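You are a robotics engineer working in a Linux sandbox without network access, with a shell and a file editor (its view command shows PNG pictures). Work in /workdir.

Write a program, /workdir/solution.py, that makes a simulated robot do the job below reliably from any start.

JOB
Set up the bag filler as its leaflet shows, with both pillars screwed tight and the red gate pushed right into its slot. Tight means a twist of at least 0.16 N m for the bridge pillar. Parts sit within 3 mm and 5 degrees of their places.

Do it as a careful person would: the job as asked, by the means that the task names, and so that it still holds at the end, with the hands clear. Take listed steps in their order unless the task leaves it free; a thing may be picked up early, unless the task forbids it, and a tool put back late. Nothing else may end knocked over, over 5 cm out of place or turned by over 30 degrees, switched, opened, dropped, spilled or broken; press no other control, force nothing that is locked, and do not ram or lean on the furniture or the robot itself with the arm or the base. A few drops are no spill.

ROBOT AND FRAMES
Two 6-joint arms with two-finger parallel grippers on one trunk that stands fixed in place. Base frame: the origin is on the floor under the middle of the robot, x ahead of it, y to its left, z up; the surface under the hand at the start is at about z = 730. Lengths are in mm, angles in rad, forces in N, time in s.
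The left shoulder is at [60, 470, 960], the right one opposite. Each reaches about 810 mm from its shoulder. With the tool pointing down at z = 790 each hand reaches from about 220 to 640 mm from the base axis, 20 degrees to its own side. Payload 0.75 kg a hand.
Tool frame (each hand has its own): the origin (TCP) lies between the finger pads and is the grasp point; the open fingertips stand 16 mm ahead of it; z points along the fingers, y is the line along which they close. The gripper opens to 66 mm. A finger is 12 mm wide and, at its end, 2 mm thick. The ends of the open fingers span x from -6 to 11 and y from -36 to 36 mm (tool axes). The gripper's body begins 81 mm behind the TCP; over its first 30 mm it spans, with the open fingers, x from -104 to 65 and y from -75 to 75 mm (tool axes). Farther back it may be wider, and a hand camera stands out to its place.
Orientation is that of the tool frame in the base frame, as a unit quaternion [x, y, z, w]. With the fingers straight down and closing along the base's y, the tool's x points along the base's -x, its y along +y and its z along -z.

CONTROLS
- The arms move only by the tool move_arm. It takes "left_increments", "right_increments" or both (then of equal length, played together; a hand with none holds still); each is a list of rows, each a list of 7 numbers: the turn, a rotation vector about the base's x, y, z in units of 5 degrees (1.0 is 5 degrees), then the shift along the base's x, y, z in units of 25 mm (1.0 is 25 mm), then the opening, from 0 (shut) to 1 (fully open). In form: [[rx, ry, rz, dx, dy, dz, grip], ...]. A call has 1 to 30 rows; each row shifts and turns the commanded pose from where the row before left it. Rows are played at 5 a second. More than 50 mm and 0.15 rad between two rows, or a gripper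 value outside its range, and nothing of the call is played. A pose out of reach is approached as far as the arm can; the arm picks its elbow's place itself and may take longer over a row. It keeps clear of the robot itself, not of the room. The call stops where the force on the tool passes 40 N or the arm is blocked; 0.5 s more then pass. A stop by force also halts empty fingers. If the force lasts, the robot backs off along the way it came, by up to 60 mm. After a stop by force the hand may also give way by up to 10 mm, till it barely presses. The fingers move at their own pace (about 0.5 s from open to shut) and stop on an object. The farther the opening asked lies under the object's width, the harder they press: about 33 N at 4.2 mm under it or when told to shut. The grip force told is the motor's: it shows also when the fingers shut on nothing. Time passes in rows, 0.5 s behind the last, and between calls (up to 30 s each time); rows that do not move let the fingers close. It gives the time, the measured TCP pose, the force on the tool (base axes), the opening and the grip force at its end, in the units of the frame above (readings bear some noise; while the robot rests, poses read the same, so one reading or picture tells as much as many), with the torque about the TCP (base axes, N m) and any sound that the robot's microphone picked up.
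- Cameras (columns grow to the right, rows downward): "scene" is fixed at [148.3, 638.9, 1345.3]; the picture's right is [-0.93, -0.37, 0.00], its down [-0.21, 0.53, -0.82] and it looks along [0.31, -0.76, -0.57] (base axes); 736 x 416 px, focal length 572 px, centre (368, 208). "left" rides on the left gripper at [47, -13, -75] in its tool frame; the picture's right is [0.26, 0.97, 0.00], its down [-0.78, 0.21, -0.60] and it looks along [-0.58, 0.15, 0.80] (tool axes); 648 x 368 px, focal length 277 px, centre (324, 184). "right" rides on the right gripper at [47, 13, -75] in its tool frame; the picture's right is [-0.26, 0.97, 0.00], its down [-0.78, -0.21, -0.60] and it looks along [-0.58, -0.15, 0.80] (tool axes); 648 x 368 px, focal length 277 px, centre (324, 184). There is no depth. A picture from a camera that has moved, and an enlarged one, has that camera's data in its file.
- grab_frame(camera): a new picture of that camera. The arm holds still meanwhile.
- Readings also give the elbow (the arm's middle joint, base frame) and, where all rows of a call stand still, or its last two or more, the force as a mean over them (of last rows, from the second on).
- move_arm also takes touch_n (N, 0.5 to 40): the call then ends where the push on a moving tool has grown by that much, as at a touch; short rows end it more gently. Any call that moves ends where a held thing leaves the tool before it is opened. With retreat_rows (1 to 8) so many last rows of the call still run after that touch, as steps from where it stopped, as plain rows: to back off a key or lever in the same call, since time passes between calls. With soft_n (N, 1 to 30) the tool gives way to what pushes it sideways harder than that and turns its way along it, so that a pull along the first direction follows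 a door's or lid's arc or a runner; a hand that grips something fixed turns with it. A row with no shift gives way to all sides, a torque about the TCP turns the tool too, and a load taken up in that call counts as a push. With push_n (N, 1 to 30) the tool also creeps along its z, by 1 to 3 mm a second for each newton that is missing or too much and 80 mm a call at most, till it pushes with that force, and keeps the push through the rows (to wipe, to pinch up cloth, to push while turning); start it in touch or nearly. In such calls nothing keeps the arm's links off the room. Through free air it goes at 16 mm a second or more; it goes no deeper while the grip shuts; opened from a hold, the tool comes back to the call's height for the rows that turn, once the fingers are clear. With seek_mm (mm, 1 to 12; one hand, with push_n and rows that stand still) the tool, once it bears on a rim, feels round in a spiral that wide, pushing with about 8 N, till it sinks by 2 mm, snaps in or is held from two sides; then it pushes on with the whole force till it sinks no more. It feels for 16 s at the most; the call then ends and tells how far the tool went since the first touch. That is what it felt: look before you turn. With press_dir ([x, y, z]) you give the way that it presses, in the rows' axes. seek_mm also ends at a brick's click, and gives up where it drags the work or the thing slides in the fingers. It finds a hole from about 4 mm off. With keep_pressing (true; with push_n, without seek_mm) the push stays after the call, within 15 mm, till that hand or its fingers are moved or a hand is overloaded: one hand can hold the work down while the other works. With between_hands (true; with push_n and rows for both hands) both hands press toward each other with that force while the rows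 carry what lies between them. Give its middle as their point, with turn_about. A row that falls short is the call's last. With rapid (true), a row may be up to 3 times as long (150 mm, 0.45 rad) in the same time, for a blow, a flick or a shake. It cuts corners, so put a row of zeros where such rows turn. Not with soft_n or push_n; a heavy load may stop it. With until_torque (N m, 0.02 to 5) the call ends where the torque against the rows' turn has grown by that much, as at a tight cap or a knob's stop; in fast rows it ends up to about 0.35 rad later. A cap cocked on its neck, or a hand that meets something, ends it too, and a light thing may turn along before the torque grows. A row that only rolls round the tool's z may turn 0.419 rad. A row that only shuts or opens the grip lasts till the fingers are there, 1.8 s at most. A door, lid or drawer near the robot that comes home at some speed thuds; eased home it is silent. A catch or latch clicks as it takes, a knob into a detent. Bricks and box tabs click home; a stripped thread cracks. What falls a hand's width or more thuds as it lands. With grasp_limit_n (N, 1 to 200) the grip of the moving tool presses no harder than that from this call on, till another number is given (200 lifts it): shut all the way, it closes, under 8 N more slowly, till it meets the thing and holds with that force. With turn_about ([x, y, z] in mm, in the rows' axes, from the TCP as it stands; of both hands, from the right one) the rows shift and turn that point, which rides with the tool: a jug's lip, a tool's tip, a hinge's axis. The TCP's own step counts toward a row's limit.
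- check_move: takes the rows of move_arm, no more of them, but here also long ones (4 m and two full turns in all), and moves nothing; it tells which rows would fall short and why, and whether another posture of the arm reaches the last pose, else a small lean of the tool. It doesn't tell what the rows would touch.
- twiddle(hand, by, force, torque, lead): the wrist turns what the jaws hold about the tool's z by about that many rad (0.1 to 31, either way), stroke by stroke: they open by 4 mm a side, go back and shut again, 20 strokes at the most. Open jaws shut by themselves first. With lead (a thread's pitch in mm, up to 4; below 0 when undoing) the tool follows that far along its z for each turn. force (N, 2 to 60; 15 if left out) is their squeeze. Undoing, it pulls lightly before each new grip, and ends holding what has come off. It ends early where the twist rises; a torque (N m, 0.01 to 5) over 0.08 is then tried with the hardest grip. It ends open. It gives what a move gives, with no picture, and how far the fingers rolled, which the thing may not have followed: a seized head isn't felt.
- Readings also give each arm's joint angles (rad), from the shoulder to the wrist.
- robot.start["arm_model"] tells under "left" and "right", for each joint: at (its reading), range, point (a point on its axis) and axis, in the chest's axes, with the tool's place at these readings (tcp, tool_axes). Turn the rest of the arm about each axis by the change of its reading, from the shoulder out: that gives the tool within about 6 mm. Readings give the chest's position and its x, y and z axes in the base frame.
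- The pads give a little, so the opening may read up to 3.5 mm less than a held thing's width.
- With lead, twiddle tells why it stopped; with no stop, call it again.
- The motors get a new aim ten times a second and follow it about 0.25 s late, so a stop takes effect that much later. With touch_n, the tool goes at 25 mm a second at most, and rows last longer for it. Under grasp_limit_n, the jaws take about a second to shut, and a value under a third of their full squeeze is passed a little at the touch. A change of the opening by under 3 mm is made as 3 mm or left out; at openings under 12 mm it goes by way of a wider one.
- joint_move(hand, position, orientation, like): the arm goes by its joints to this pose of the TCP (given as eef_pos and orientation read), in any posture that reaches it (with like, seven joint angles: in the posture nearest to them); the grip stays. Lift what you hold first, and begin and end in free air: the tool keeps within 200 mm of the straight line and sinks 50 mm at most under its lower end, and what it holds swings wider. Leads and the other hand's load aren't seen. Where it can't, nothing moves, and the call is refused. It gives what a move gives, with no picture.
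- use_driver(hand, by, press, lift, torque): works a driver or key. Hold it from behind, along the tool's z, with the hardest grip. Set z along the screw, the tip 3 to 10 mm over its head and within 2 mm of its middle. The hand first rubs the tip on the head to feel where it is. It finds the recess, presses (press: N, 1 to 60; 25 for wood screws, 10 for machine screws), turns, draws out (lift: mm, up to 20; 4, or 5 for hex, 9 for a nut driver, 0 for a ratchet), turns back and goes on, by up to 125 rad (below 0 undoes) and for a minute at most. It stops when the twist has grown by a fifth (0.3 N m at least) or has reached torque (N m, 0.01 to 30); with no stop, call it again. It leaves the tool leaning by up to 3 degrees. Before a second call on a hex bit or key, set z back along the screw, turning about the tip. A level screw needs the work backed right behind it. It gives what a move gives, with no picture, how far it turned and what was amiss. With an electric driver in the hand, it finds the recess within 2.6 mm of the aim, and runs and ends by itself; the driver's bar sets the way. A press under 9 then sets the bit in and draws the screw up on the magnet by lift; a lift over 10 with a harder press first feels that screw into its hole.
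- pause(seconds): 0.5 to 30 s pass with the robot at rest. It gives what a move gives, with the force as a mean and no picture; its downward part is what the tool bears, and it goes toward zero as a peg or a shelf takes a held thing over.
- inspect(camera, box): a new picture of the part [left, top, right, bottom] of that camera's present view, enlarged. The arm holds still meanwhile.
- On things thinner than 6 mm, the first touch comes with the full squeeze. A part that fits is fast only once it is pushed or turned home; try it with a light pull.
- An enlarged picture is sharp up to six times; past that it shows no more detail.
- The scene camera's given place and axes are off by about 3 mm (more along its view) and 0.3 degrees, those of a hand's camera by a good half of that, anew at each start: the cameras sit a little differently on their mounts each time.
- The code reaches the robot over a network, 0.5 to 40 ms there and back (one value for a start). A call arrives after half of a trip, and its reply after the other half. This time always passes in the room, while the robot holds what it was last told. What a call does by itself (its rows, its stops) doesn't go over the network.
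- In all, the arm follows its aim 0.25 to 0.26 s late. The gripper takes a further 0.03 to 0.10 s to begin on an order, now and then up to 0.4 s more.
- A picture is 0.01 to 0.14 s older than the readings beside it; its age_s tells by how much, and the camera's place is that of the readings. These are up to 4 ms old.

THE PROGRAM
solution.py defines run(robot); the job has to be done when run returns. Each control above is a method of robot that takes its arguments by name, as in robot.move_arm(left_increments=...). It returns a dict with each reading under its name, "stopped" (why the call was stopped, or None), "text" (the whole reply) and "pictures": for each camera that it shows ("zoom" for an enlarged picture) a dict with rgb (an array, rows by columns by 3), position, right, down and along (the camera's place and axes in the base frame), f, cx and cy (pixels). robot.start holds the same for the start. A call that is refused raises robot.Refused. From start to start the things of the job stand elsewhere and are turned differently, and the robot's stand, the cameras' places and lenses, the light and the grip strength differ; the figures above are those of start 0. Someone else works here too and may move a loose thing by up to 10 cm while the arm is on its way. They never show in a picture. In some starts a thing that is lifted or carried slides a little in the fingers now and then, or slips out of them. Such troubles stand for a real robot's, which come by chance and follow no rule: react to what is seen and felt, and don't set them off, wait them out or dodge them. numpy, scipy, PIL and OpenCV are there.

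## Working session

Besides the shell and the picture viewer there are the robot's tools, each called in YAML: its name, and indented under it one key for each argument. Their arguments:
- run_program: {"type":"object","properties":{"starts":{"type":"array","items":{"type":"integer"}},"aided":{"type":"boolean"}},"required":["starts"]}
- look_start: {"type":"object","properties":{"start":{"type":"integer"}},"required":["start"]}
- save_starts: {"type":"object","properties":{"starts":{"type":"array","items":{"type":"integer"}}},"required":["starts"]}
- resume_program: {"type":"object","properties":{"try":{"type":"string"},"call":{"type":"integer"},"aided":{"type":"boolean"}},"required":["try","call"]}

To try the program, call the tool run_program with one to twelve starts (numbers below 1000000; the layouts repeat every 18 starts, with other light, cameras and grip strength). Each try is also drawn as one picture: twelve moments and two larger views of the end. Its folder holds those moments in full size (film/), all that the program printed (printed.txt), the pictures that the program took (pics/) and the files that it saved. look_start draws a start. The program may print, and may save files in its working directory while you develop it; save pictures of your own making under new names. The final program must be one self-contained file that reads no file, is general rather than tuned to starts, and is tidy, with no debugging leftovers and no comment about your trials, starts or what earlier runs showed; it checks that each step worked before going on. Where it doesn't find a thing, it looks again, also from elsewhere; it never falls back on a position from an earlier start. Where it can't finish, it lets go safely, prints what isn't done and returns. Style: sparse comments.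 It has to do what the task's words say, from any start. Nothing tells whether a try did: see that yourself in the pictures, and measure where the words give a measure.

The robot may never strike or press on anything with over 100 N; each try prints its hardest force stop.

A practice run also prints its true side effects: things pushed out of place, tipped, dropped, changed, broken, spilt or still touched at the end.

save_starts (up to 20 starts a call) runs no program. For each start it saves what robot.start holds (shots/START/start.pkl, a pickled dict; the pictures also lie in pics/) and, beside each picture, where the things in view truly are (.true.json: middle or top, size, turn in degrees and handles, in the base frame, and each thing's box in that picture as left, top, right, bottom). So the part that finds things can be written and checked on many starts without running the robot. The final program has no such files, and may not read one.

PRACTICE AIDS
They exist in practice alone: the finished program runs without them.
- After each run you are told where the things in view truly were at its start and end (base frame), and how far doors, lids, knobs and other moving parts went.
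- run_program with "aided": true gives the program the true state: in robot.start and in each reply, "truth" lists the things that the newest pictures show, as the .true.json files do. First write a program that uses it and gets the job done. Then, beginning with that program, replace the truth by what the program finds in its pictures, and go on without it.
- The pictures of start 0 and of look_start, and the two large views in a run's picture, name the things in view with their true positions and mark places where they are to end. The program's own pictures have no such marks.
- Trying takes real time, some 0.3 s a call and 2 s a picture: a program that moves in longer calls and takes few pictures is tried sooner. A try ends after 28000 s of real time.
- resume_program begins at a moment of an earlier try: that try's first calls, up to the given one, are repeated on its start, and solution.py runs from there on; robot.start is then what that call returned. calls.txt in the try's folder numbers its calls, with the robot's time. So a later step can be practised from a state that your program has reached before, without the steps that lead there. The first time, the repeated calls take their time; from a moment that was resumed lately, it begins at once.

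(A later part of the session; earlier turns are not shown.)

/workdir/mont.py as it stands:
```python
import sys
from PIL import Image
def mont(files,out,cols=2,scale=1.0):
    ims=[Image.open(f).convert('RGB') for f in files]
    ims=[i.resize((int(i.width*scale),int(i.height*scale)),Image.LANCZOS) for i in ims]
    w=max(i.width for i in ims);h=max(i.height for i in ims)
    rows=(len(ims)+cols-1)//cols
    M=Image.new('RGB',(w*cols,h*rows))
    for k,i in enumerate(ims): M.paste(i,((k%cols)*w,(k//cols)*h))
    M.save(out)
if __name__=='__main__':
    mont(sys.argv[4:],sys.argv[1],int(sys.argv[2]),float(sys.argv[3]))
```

run_program:
  starts: [3]
  aided: true

```text
start 3: the program ran to its end; ended at 307 s after 68 calls; force stops 0; side effects: none; picture: runs/009_start3/film.png
truly, at the start (base frame, mm): catch cup middle [370.0, 153.0, 758.0], turned -90.0 degrees; hopper bridge middle [320.0, 0.0, 760.0], turned -90.0 degrees; slide gate middle [356.0, 228.0, 763.0], turned -90.0 degrees; button hopper middle [490.0, -190.0, 782.0], turned -90.0 degrees; hopper cover middle [350.0, -190.0, 754.0], turned -90.0 degrees; bridge pillar middle [500.0, 215.0, 788.0], turned -90.0 degrees; bridge pillar middle [500.0, 155.0, 788.0], turned -90.0 degrees; filler board middle [400.0, 0.0, 744.0], turned -90.0 degrees; filler base middle [460.0, 0.0, 753.0], turned -90.0 degrees; bag filler leaflet middle [696.0, 85.0, 863.0], turned -85.0 degrees
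truly, at the end (base frame, mm): catch cup middle [370.0, 153.0, 758.0], turned -90.0 degrees; hopper bridge middle [320.0, 0.0, 760.0], turned -90.0 degrees; slide gate middle [356.0, 228.0, 763.0], turned -90.0 degrees; button hopper middle [490.0, -190.0, 782.0], turned -90.0 degrees; hopper cover middle [350.0, -190.0, 754.0], turned -90.0 degrees; bridge pillar middle [500.0, 215.0, 788.0], turned -90.0 degrees; bridge pillar middle [459.0, 68.0, 806.0], turned 57.0 degrees; filler base middle [460.0, 0.0, 753.0], turned -90.0 degrees; filler board middle [400.0, 0.0, 744.0], turned -90.0 degrees; bag filler leaflet middle [696.0, 85.0, 863.0], turned -85.0 degrees
4] surprise [-0.38  0.11  0.06 -0.09 -0.17 -0.  ] 0.93 197
   in hand [-0.    0.05 -0.05 -0.04 -0.02 -0.  ] (np.float64(0.819047619047619), np.int64(86)) tcp in part [-0.48 -2.11 71.72] part [459.53  68.03 771.32] [-0.11 -0.11]
   truth bridge pillar [500.0, 215.0, 788.0] -90.0 0 [739.0, 838.0]
   truth bridge pillar [460.0, 68.0, 821.0] -98.0 0 [771.0, 870.0]
-2 foot [459.06  68.43 767.59] [-0.7 -0.2  2.9] [0.23 0.14 0.01] None
-4 foot [459.17  68.52 765.39] [ 1.2 -1.   2.5] [0.14 0.17 0.  ] None
-6 foot [459.07  68.32 763.79] [0.6 0.  2.4] [0.18 0.18 0.  ] None
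-8 foot [459.4   68.56 760.69] [-0.9  0.8  2.9] [0.12 0.2  0.  ] None
-10 foot [459.4   68.46 760.59] [-1.3  1.3  5.9] [ 0.1   0.28 -0.03] None
-12 foot [459.68  68.17 760.49] [ 5.4 -5.9 10.6] [ 0.11  0.36 -0.03] None
-14 foot [459.68  68.17 760.49] [ 1.9 -1.3 11.4] [-0.01  0.22 -0.01] None
-16 foot [459.68  68.17 760.49] [-1.4  2.6 12.1] [ 0.06  0.27 -0.04] None
look  left [458.59  66.12 832.06] surprise [-0.13 -0.05 -0.15 -0.12 -0.12  0.14] 0.95 202
   in hand [ 0.37 -0.22  0.08  0.19  0.39  0.01] (np.float64(0.7452830188679245), np.int64(79)) tcp in part [-0.59 -2.05 71.82] part [459.28  68.06 760.24] [ 0.16 -0.  ]
   truth bridge pillar [500.0, 215.0, 788.0] -90.0 0 [739.0, 838.0]
   truth bridge pillar [459.0, 68.0, 810.0] -97.0 0 [760.0, 859.0]
['t: 83.1', 'fingers rolled: 5.812', 'strokes: 6', 'stopped: the arm has no room for the strokes'] [458.94  64.76 830.73] 22.9
   truth bridge pillar [500.0, 215.0, 788.0] -90.0 0 [739.0, 838.0]
   truth bridge pillar [460.0, 68.0, 808.0] -59.0 0 [759.0, 858.0]
['t: 112.6', 'fingers rolled: 0.052', 'strokes: 3', 'stopped: the arm has no room for the strokes'] [456.56  66.46 826.03] 22.9
   truth bridge pillar [500.0, 215.0, 788.0] -90.0 0 [739.0, 838.0]
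   truth bridge pillar [459.0, 68.0, 808.0] -60.0 0 [759.0, 858.0]
['t: 179.6', 'fingers rolled: 1.501', 'strokes: 3'] [457.04  62.56 806.81] 66.0
   truth bridge pillar [500.0, 215.0, 788.0] -90.0 0 [739.0, 838.0]
   truth bridge pillar [459.0, 68.0, 808.0] -143.0 0 [759.0, 858.0]
['t: 241.6', 'fingers rolled: 2.827', 'strokes: 7'] [459.15  64.95 808.51] 36.3
   truth bridge pillar [500.0, 215.0, 788.0] -90.0 0 [739.0, 838.0]
   truth bridge pillar [459.0, 68.0, 808.0] 56.0 0 [758.0, 857.0]
['t: 306.6', 'fingers rolled: 6.301', 'strokes: 7'] [457.55  64.94 802.61] 37.2
   truth bridge pillar [500.0, 215.0, 788.0] -90.0 0 [739.0, 838.0]
   truth bridge pillar [459.0, 68.0, 806.0] 57.0 0 [757.0, 856.0]
```

```bash
cd /workdir; cat runs/009*/printed.txt | cut -c1-400; python3 mont.py tmp/a.png 3 0.9 runs/009*/o00[3579].png runs/009*/o010.png $(ls runs/009*/pics/*zoom.png | head -4)
```

```text
look  left [397.09  60.67 929.24] surprise [-1.41 -1.23 -0.76 -0.82  0.1   0.66] 0.81 232
look  left [441.2  149.47 897.37] surprise [ 0.67 -0.24 -0.54  0.04 -0.08 -0.02] 0.91 215
look  left [500.13 154.01 860.36] surprise [ 0.17 -0.57 -0.94  0.3  -0.01  0.2 ] 0.91 185
[-2.2   1.38 -2.29  0.39  0.33 -0.07] 17
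[ 0.12 -0.02 -0.17  0.14  0.29 -0.17] 22
look  left [500.26 154.69 810.93] surprise [ 0.37 -0.33 -0.23  0.1   0.2  -0.01] 0.94 149
width 22.9 33.0 [ 1.01 -0.82  0.42 -0.26 -0.66  0.12]
look  left [501.61 153.9  811.3 ] surprise [ 0.59 -0.28 -0.12  0.16  0.27 -0.03] 0.94 146
   in hand [-0.16 -0.1  -0.44  1.64  0.47  0.02] (np.float64(0.863013698630137), np.int64(63)) tcp in part [-0.7  -2.01 71.96] part [500.33 154.74 739.33] [1.58 0.93]
look  left [499.42 154.92 858.44] surprise [ 0.02 -0.45 -0.31  0.21  0.15 -0.01] 0.88 188
   in hand [-0.18  0.21  0.11 -0.14 -0.11  0.  ] (np.float64(0.9809523809523809), np.int64(103)) tcp in part [-0.75 -2.02 72.06] part [497.75 156.35 786.38] [1.93 0.47]
   truth bridge pillar [500.0, 215.0, 788.0] -90.0 0 [739.0, 838.0]
   truth bridge pillar [499.0, 157.0, 836.0] -90.0 2 [786.0, 886.0]
look  left [456.65  65.   858.29] surprise [ 0.03  0.28 -0.22 -0.1  -0.28 -0.05] 0.93 194
   in hand [ 0.    0.   -0.18 -0.02 -0.09 -0.01] (np.float64(0.9047619047619048), np.int64(95)) tcp in part [-0.63 -2.06 71.88] part [457.9   66.69 786.41] [-0.24  0.2 ]
[-0.16  0.84  1.88  0.21 -0.02 -0.31] 37
look  left [459.09  65.43 840.89] surprise [-0.17 -0.04 -0.12 -0.12 -0.21  0.01] 0.94 202
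   in hand [ 0.13 -0.06 -0.11  0.01  0.01 -0.  ] (np.float64(0.8476190476190476), np.int64(89)) tcp in part [-0.51 -2.09 71.77] part [460.11  67.01 769.11] [-0.17  0.33]
[ 0.32 -0.   -0.22 -0.19 -0.1  -0.18] 39
look  left [458.61  65.89 843.04] surprise [-0.38  0.11  0.06 -0.09 -0.17 -0.  ] 0.93 197
   in hand [-0.    0.05 -0.05 -0.04 -0.02 -0.  ] (np.float64(0.819047619047619), np.int64(86)) tcp in part [-0.48 -2.11 71.72] part [459.53  68.03 771.32] [-0.11 -0.11]
   truth bridge pillar [500.0, 215.0, 788.0] -90.0 0 [739.0, 838.0]
   truth bridge pillar [460.0, 68.0, 821.0] -98.0 0 [771.0, 870.0]
-2 foot [459.06  68.43 767.59] [-0.7 -0.2  2.9] [0.23 0.14 0.01] None
-4 foot [459.17  68.52 765.39] [ 1.2 -1.   2.5] [0.14 0.17 0.  ] None
-6 foot [459.07  68.32 763.79] [0.6 0.  2.4] [0.18 0.18 0.  ] None
-8 foot [459.4   68.56 760.69] [-0.9  0.8  2.9] [0.12 0.2  0.  ] None
-10 foot [459.4   68.46 760.59] [-1.3  1.3  5.9] [ 0.1   0.28 -0.03] None
-12 foot [459.68  68.17 760.49] [ 5.4 -5.9 10.6] [ 0.11  0.36 -0.03] None
-14 foot [459.68  68.17 760.49] [ 1.9 -1.3 11.4] [-0.01  0.22 -0.01] None
-16 foot [459.68  68.17 760.49] [-1.4  2.6 12.1] [ 0.06  0.27 -0.04] None
look  left [458.59  66.12 832.06] surprise [-0.13 -0.05 -0.15 -0.12 -0.12  0.14] 0.95 202
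   in hand [ 0.37 -0.22  0.08  0.19  0.39  0.01] (np.float64(0.7452830188679245), np.int64(79)) tcp in part [-0.59 -2.05 71.82] part [459.28  68.06 760.24] [ 0.16 -0.  ]
   truth bridge pillar [500.0, 215.0, 788.0] -90.0 0 [739.0, 838.0]
   truth bridge pillar [459.0, 68.0, 810.0] -97.0 0 [760.0, 859.0]
['t: 83.1', 'fingers rolled: 5.812', 'strokes: 6', 'stopped: the arm has no room for the strokes'] [458.94  64.76 830.73] 22.9
   truth bridge pillar [500.0, 215.0, 788.0] -90.0 0 [739.0, 838.0]
   truth bridge pillar [460.0, 68.0, 808.0] -59.0 0 [759.0, 858.0]
['t: 112.6', 'fingers rolled: 0.052', 'strokes: 3', 'stopped: the arm has no room for the strokes'] [456.56  66.46 826.03] 22.9
   truth bridge pillar [500.0, 215.0, 788.0] -90.0 0 [739.0, 838.0]
   truth bridge pillar [459.0, 68.0, 808.0] -60.0 0 [759.0, 858.0]
['t: 179.6', 'fingers rolled: 1.501', 'strokes: 3'] [457.04  62.56 806.81] 66.0
   truth bridge pillar [500.0, 215.0, 788.0] -90.0 0 [739.0, 838.0]
   truth bridge pillar [459.0, 68.0, 808.0] -143.0 0 [759.0, 858.0]
['t: 241.6', 'fingers rolled: 2.827', 'strokes: 7'] [459.15  64.95 808.51] 36.3
   truth bridge pillar [500.0, 215.0, 788.0] -90.0 0 [739.0, 838.0]
   truth bridge pillar [459.0, 68.0, 808.0] 56.0 0 [758.0, 857.0]
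['t: 306.6', 'fingers rolled: 6.301', 'strokes: 7'] [457.55  64.94 802.61] 37.2
   truth bridge pillar [500.0, 215.0, 788.0] -90.0 0 [739.0, 838.0]
   truth bridge pillar [459.0, 68.0, 806.0] 57.0 0 [757.0, 856.0]
```

View /workdir/tmp/a.png

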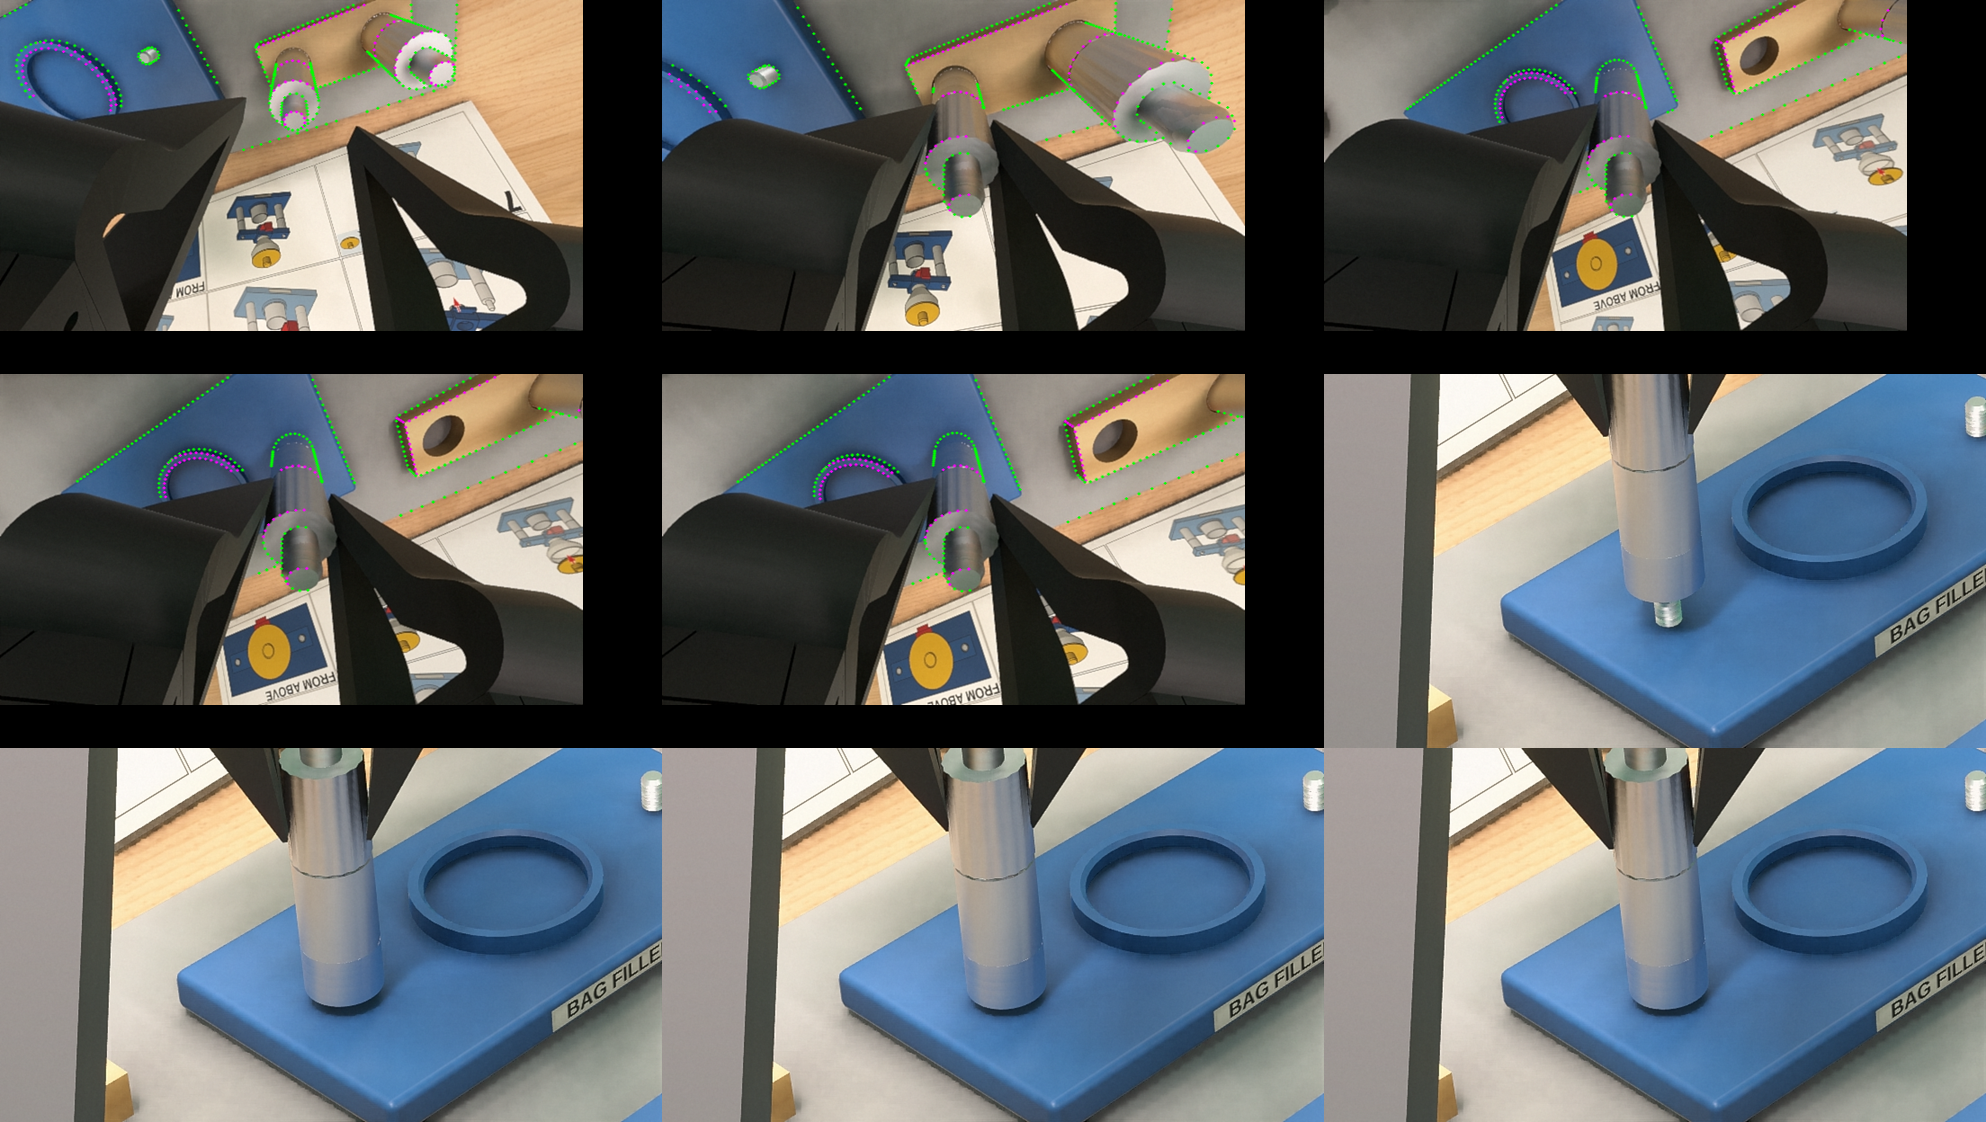

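```bash
cd /workdir && ls && cat vis.py
```

```text
__pycache__
arm.py
dev.py
exp.py
fitgeo.py
geo.py
kin.py
mont.py
par.json
pics
runs
shots
solution.py
start0
t1.py
t2.py
t3.py
t4.py
t5.py
t6.py
t7.py
tmp
vis.py
import cv2
import numpy as np
from scipy.spatial.transform import Rotation

EX, EY, EZ = np.eye(3)


def unit(v):
    return v / (np.linalg.norm(v, axis=-1, keepdims=True) + 1e-12)


def rot(v):
    return cv2.Rodrigues(np.asarray(v, float))[0]


def rotvec(R):
    return Rotation.from_matrix(R).as_rotvec()


def pose(p=(0, 0, 0), R=None):
    T = np.eye(4)
    T[:3, 3] = p
    if R is not None:
        T[:3, :3] = R
    return T


def flat(x, y, z, yaw=0.0):
    return pose((x, y, z), rot(EZ * yaw))


def inv(T):
    return pose(-T[:3, :3].T @ T[:3, 3], T[:3, :3].T)


def apply(T, P):
    return np.asarray(P) @ T[:3, :3].T + T[:3, 3]


def nudge(T, d):
    """T shifted by d[:3] and turned by d[3:] about its own origin, in the outer axes."""
    return pose(T[:3, 3] + d[:3], rot(d[3:]) @ T[:3, :3])


def gap(A, B):
    """The nudge that takes B to A."""
    return np.r_[A[:3, 3] - B[:3, 3], rotvec(A[:3, :3] @ B[:3, :3].T)]


def yaw_of(T):
    return np.arctan2(T[1, 0], T[0, 0])


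BLUE, RED, YELLOW, WOOD, GREY, METAL, WHITE = range(7)
# Each colour is told from its surroundings by one mix of red, green and blue.
MIX = np.array([[-1, 0, 1], [1, -1, 0], [.5, .5, -1], [1, 0, -1], [-1, 0, 1], [.6, .6, .6], [.6, .6, .6]], float)


class Box:
    def __init__(self, colour, lo, hi, round_by=0.0, lower_edges=True):
        self.colour, self.round, self.lower_edges = colour, round_by, lower_edges
        self.lo, self.hi = np.array(lo, float), np.array(hi, float)

    def edges(self, eye, step):
        lo, hi = self.lo + self.round, self.hi - self.round
        out = []
        for a in range(3):
            b, c = (a + 1) % 3, (a + 2) % 3
            n = int(np.clip((hi[a] - lo[a]) / step, 2, 60))
            along = lo[a] + (hi[a] - lo[a]) * (np.arange(n) + .7) / (n + .4)
            for sb in (-1, 1):
                for sc in (-1, 1):
                    if not self.lower_edges and ((b == 2 and sb < 0) or (c == 2 and sc < 0)):
                        continue
                    P = np.zeros((n, 3))
                    P[:, a], P[:, b], P[:, c] = along, (hi if sb > 0 else lo)[b], (hi if sc > 0 else lo)[c]
                    facing = int(sb * (eye[b] - P[0, b]) > self.round) + int(sc * (eye[c] - P[0, c]) > self.round)
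                    if facing == 0 or (facing == 2 and self.round > .6):
                        continue
                    T = np.tile(np.eye(3)[a], (n, 1))
                    corner = sb * np.eye(3)[b] + sc * np.eye(3)[c]
                    N = unit(np.cross(T[0], P[0] - eye))
                    N = N * np.sign(N @ corner + 1e-9)
                    P += self.round * (N if facing == 1 else corner * .7)
                    out.append((P, T, np.tile(N, (n, 1)), np.full(n, facing == 1)))
        return out

    def hides(self, P, eye, shrink):
        d = eye - P
        d = np.where(np.abs(d) < 1e-9, 1e-9, d)
        shrink = shrink + (self.round * .45 if shrink > 0 else 0)
        t1, t2 = (self.lo + shrink - P) / d, (self.hi - shrink - P) / d
        return np.maximum(np.minimum(t1, t2).max(1), 0) < np.minimum(np.maximum(t1, t2).min(1), 1)

    def distance(self, P):
        d = np.maximum(self.lo - P, P - self.hi)
        return np.linalg.norm(np.maximum(d, 0), axis=1) + np.minimum(d.max(1), 0)


class Lathe:
    """A turned solid: (radius, height) pairs from the bottom up, and further circles on its top."""

    def __init__(self, colour, profile, at=(0, 0), circles=(), smooth=(), solid=True):
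        self.colour, self.profile, self.circles = colour, np.array(profile, float).reshape(-1, 2), circles
        self.at, self.smooth, self.solid = np.array([at[0], at[1], 0.0]), smooth, solid

    def edges(self, eye, step):
        eye = eye - self.at
        out = []

        def ring(r, z):
            n = int(np.clip(2 * np.pi * r / step, 12, 90))
            a = np.arange(n) * 2 * np.pi / n
            U = np.c_[np.cos(a), np.sin(a), 0 * a]
            return U, U * r + EZ * z, np.cross(EZ, U)

        for r, z in self.circles:
            U, P, T = ring(r, z)
            out.append((P + self.at, T, U, np.zeros(len(P), bool)))
        if not len(self.profile):
            return out
        d = np.diff(self.profile, axis=0)
        normals = np.vstack([[0, -1], unit(np.c_[d[:, 1], -d[:, 0]]), [0, 1]])
        for i, (r, z) in enumerate(self.profile):
            U, P, T = ring(r, z)
            n0, n1 = (U * n[0] + EZ * n[1] for n in normals[i:i + 2])
            facing = sum((((eye - P) * n).sum(1) > 0).astype(int) for n in (n0, n1))
            keep = facing == 1 if i in self.smooth else facing > 0
            out.append((P[keep] + self.at, T[keep], (n0 + n1)[keep], facing[keep] == 1))
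        for (r0, z0), (r1, z1), (nr, nz) in zip(self.profile, self.profile[1:], normals[1:]):
            c = (r0 * nr - (eye[2] - z0) * nz) / (nr * np.hypot(*eye[:2]) + 1e-9) if nr > .2 else 2
            n = int(np.hypot(r1 - r0, z1 - z0) / step + .5)
            if abs(c) < .98 and n:
                for a in np.arctan2(eye[1], eye[0]) + np.array([-1, 1]) * np.arccos(c):
                    u = np.array([np.cos(a), np.sin(a), 0])
                    A, B = u * r0 + EZ * z0, u * r1 + EZ * z1
                    P = A + np.outer((np.arange(n) + .5) / n, B - A)
                    out.append((P + self.at, np.tile(unit(B - A), (n, 1)), np.tile(u * nr + EZ * nz, (n, 1)), np.ones(n, bool)))
        return out

    def hides(self, P, eye, shrink):
        hit = np.zeros(len(P), bool)
        if not self.solid:
            return hit
        P, d = P - self.at, eye - P
        dz = np.where(np.abs(d[:, 2]) < 1e-9, 1e-9, d[:, 2])
        for (r0, z0), (r1, z1) in zip(self.profile, self.profile[1:]):
            if z1 - z0 < 1:
                continue
            k = (r1 - r0) / (z1 - z0)
            ta, tb = (z0 + shrink - P[:, 2]) / dz, (z1 - shrink - P[:, 2]) / dz
            lo, hi = np.maximum(np.minimum(ta, tb), 0), np.minimum(np.maximum(ta, tb), 1)
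            r, dr = r0 - shrink + k * (P[:, 2] - z0), k * dz
            a = (d[:, :2] ** 2).sum(1) - dr ** 2
            b = (P[:, :2] * d[:, :2]).sum(1) - r * dr
            c = (P[:, :2] ** 2).sum(1) - r ** 2
            for t in (lo, hi, np.clip(-b / np.where(np.abs(a) < 1e-9, 1e-9, a), lo, hi)):
                hit |= (lo < hi) & (a * t * t + 2 * b * t + c < 0)
        return hit

    def distance(self, P):
        if not len(self.profile):
            return np.full(len(P), 1e3)
        r, z = np.hypot(*(P - self.at)[:, :2].T), P[:, 2]
        best = np.full(len(P), 1e3)
        for (r0, z0), (r1, z1) in zip(self.profile, self.profile[1:]):
            if z1 > z0:
                side = (r - np.interp(z, (z0, z1), (r0, r1))) * (z1 - z0) / np.hypot(r1 - r0, z1 - z0)
                d = np.c_[side, np.maximum(z0 - z, z - z1)]
                best = np.minimum(best, np.linalg.norm(np.maximum(d, 0), axis=1) + np.minimum(d.max(1), 0))
        return best


class Thing:
    def __init__(self, name, shape, T=None):
        self.name, self.shape, self.T = name, shape, T


class Picture:
    def __init__(self, data):
        self.rgb = np.asarray(data["rgb"]).astype(np.float32)
        self.f, self.centre = float(data["f"]), np.array([data["cx"], data["cy"]], float) - .5
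        axes = np.array([data["right"], data["down"], data["along"]], float).T
        self.told = pose(data["position"], Rotation.from_matrix(axes).as_matrix())
        self.size = np.array(self.rgb.shape[1::-1])
        self.soft = cv2.GaussianBlur(self.rgb, (0, 0), .7)
        self.blocked = np.zeros(self.rgb.shape[:2], np.uint8)

    def project(self, C):
        return C[..., :2] / np.maximum(C[..., 2:], 1e-3) * self.f + self.centre

    def sample(self, image, uv):
        uv = uv.astype(np.float32)
        return cv2.remap(image, uv[..., 0], uv[..., 1], cv2.INTER_LINEAR, borderMode=cv2.BORDER_REPLICATE)


def outline(pic, cam, thing, others, spacing=5.0):
    """Points on those edges of a thing that the picture should show."""
    rel = inv(cam) @ thing.T
    eye = inv(rel)[:3, 3]
    parts = []
    for k, solid in enumerate(thing.shape):
        middle = (solid.lo + solid.hi) / 2 if isinstance(solid, Box) else solid.at + EZ * 20
        step = max(spacing * np.linalg.norm(eye - middle) / pic.f, .6)
        parts += [(*e, np.full(len(e[0]), solid.colour), np.full(len(e[0]), k)) for e in solid.edges(eye, step)]
    P, T, N, rim, colour, index = (np.concatenate(x) for x in zip(*parts))
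    C = apply(rel, P)
    uv = pic.project(C)
    keep = (C[:, 2] > 15) & (uv > 3).all(1) & (uv < pic.size - 4).all(1)
    keep[keep] = pic.blocked[uv[keep, 1].astype(int), uv[keep, 0].astype(int)] == 0
    for other in [thing] + [o for o in others if o is not thing and o.T is not None]:
        to = inv(other.T) @ thing.T
        for solid in other.shape:
            if keep.any():
                keep[keep] = ~solid.hides(apply(to, P[keep]), apply(to, eye), .3)
    P, T, N, rim, colour, index, C, uv = (x[keep] for x in (P, T, N, rim, colour, index, C, uv))
    t = unit(pic.project(C + .1 * T @ rel[:3, :3].T) - uv)
    n = np.c_[t[:, 1], -t[:, 0]]
    n *= np.where(((pic.project(C + .1 * N @ rel[:3, :3].T) - uv) * n).sum(1) < 0, -1, 1)[:, None]
    return dict(P=P, uv=uv, n=n, rim=rim, colour=colour, index=index)


def edge_strength(pic, E, offsets):
    """How much of an edge lies at each offset along each point's normal."""
    n = E["n"][:, None]
    t = n[..., ::-1] * [1, -1]
    at = E["uv"][:, None] + n * offsets[None, :, None]
    slope = sum(pic.sample(pic.soft, at + t * k - n * .75) - pic.sample(pic.soft, at + t * k + n * .75) for k in (-1.3, 0, 1.3)) / 3
    own = (slope * MIX[E["colour"]][:, None]).sum(2)
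    any_edge = np.linalg.norm(slope, axis=2) * .6
    coloured = (E["colour"] < METAL)[:, None]
    return np.where(coloured & E["rim"][:, None], np.maximum(own, 0), any_edge)


def find_edges(pic, E, reach):
    """The offset of the likeliest edge from each point, and a weight for it."""
    if not len(E["uv"]):
        return np.zeros(0), np.zeros(0)
    step = .5 if reach < 7 else 1.0
    offsets = np.arange(-reach, reach + .01, step)
    S = edge_strength(pic, E, offsets)
    peak = np.zeros(S.shape, bool)
    peak[:, 1:-1] = (S[:, 1:-1] >= S[:, :-2]) & (S[:, 1:-1] > S[:, 2:])
    score = np.where(peak, S / (S + 12), 0) * np.exp(-(offsets / reach) ** 2)
    k = np.clip(score.argmax(1), 1, len(offsets) - 2)
    i = np.arange(len(k))
    a, b, c = S[i, k - 1], S[i, k], S[i, k + 1]
    shift = offsets[k] + step * np.clip(.5 * (a - c) / np.minimum(a - 2 * b + c, -1e-6), -.5, .5)
    return shift, np.where(peak[i, k] & (b > 2.5), b * b / (b * b + 50), 0)


def pixel_slopes(pic, cam, W, n, about):
    """How far world points move along their normals in the picture per nudge about a point."""
    C = apply(inv(cam), W)
    g = np.c_[n, -(n * C[:, :2]).sum(1) / C[:, 2]] * (pic.f / C[:, 2:]) @ cam[:3, :3].T
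    return np.c_[g, np.cross(W - about, g)]


BOARD_TOP, BASE_TOP, STUD_TOP, STUD_Y = 739.0, 16.0, 28.0, 68.0
SHAPES = dict(
    board=[Box(GREY, (-159.5, -269.5, -1), (159.5, 269.5, 0)), Box(WOOD, (80, 135, 0), (120, 235, 16)),
           Box(WOOD, (60, -220, 0), (120, -160, 20)),
           Box(WOOD, (-100, 40, 0), (-50, 50, 18), 1), Box(WOOD, (-100, -50, 0), (-50, -40, 18), 1),
           Box(WOOD, (-79, 203, 0), (-71, 253, 12), 1), Box(WOOD, (-34, 203, 0), (-26, 253, 12), 1)],
    base=[Box(BLUE, (-49.8, -94.8, 2.2), (49.8, 94.8, 16.2), 3), Lathe(BLUE, [(31, 16), (31, 23)], circles=[(27.6, 23)])]
    + [Lathe(METAL, [(4, 16), (4, 27), (3.1, 28)], at=(0, y), smooth=(1, 2)) for y in (-STUD_Y, STUD_Y)],
    pillar=[Lathe(METAL, [(12, 0), (12, 47), (12.1, 48), (12.1, 82)], smooth=(2,)),
            Lathe(METAL, [(6, 82), (6, 95.8), (4.5, 99)], smooth=(1,))],
    cup=[Lathe(METAL, [(25.5, 0), (25.4, 38)], circles=[(23.4, 38)])],
    bridge=[Box(BLUE, (-15, -83, 16), (15, 83, 31)), Box(BLUE, (-23, -23, 16.2), (23, 23, 38)),
            Box(BLUE, (-33, -23, 16.2), (-22, 23, 20.7)), Lathe(BLUE, [], circles=[(15.5, 38)])]
    + [Lathe(BLUE, [], at=(0, y), circles=[(6.3, 31)]) for y in (-STUD_Y, STUD_Y)],
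    gate=[Box(RED, (-29.5, -17, 0), (36.4, 17, 3)), Box(RED, (-37.4, -12, 0), (-29.4, 12, 24), 2.1)],
    hopper=[Lathe(WHITE, [(18, 12), (18, 20), (42, 52), (42, 70)], circles=[(39.1, 70)], smooth=(1, 2))],
    cover=[Lathe(YELLOW, [(43, 7), (43, 10)]), Lathe(YELLOW, [(10.8, 10), (11.7, 23), (11.5, 27), (9.9, 30)], smooth=(1, 2))])

# One finger as two convex pieces, in tool axes, with y counted outward from its pad.
FINGER = [np.array([(x, y, z) for x, z, ys in piece for y in ys], float) for piece in (
    [(10.5, 14, (0, 2.5)), (-1.5, 14, (0, 2.5)), (22, -44, (3.5, 20)), (-28, -44, (3.5, 20))],
    [(21, -42, (4, 21)), (29, -49, (4, 23)), (30, -56, (4, 25)), (27, -63, (4, 26)), (22, -66, (4, 27)),
     (-28, -44, (4, 21)), (-33, -62, (4, 26))])]


def mask_fingers(pic, mount, width):
    for side in (-1, 1):
        for piece in FINGER:
            P = (piece + EY * width / 2) * [1, side, 1]
            hull = cv2.convexHull(pic.project(apply(inv(mount), P)).clip(-2e4, 2e4).astype(np.int32))
            cv2.fillConvexPoly(pic.blocked, hull, 1)
    grow = int(pic.f / 277 * 7) * 2 + 1
    pic.blocked = cv2.dilate(pic.blocked, np.ones((grow, grow), np.uint8))


def solve_robust(J, shift, weight, prior, pull, scale):
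    x = np.zeros(J.shape[1])
    for _ in range(4):
        w = weight / (1 + ((shift - J @ x) / scale) ** 2) ** 2
        H = J.T @ (J * w[:, None])
        x = np.linalg.solve(H + prior, J.T @ (w * shift) + prior @ pull)
    return x, H


def slide_to_fit(pic, cam, things, others, reach):
    """Turns the camera so that the coloured outlines fall on the picture's edges."""
    Es = [outline(pic, cam, t, others, 9) for t in things]
    E = {k: np.concatenate([e[k] for e in Es]) for k in Es[0]}
    E = {k: v[E["rim"] & (E["colour"] < METAL)] for k, v in E.items()}
    if len(E["uv"]) < 15:
        return cam
    span = int(reach * 1.5) + 12
    S = edge_strength(pic, E, np.arange(-span, span + 1.0))
    S = cv2.GaussianBlur((S / (S + 15)).astype(np.float32), (9, 1), 1.5)
    grid = np.arange(-reach, reach + 1, 2.0)
    moves = np.array([(u, v, a) for u in grid for v in grid for a in np.linspace(-1, 1, 9) * reach / 600])
    arm = E["uv"] - pic.centre
    ray = np.c_[arm / pic.f, np.ones(len(arm))]
    J = pixel_slopes(pic, np.eye(4), ray, E["n"], np.zeros(3))[:, 3:]
    turns = np.c_[-moves[:, 1] / pic.f, moves[:, 0] / pic.f, moves[:, 2]]
    k = np.clip(np.rint(J @ turns.T).astype(int) + span, 0, 2 * span)
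    score = S[np.arange(len(S))[:, None], k].mean(0) * (1 - .1 * (moves[:, :2] ** 2).sum(1) / reach ** 2)
    return cam @ pose(R=rot(-turns[score.argmax()]))


def fit_camera(pics, cam, things, others, reaches, sigma, guess=None):
    """The camera's pose from things of known place, with the share of their edges that was found."""
    prior = np.diag(1 / np.repeat(sigma, 3) ** 2)
    guess = cam if guess is None else guess
    H, share, count = np.zeros((6, 6)), 0.0, 0
    for reach in reaches:
        rows = []
        for pic in pics:
            for thing in things:
                E = outline(pic, cam, thing, others)
                rows.append((-pixel_slopes(pic, cam, apply(thing.T, E["P"]), E["n"], cam[:3, 3]), *find_edges(pic, E, reach)))
        J, shift, weight = (np.concatenate(x) for x in zip(*rows))
        if len(shift) < 10:
            break
        x, H = solve_robust(J, shift, weight * .3, prior, gap(guess, cam), reach / 3)
        cam = nudge(cam, x)
        good = (np.abs(shift - J @ x) < 1.2) & (weight > .2)
        share, count = good.mean(), good.sum()
    return cam, H, share, count


def fit_thing(views, thing, others, reaches, sigma, about=(0, 0, 0)):
    """Moves a thing onto its edges in (picture, camera pose) views. sigma is a covariance or six spreads."""
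    prior = np.linalg.inv(sigma) if np.ndim(sigma) == 2 else np.diag(1 / np.array(sigma, float) ** 2)
    guess = thing.T @ pose(about)
    share, count = 0.0, 0
    for reach in reaches:
        T, rows = thing.T @ pose(about), []
        for pic, cam in views:
            E = outline(pic, cam, thing, others, 4)
            rows.append((pixel_slopes(pic, cam, apply(thing.T, E["P"]), E["n"], T[:3, 3]), *find_edges(pic, E, reach)))
        J, shift, weight = (np.concatenate(x) for x in zip(*rows))
        if len(shift) < 6:
            return 0.0, 0
        x, _ = solve_robust(J, shift, weight * .3, prior, gap(guess, T), reach / 3)
        thing.T = nudge(T, x) @ pose(-np.asarray(about, float))
        good = (np.abs(shift - J @ x) < 1.2) & (weight > .2)
        share, count = good.mean(), good.sum()
    return share, count
```

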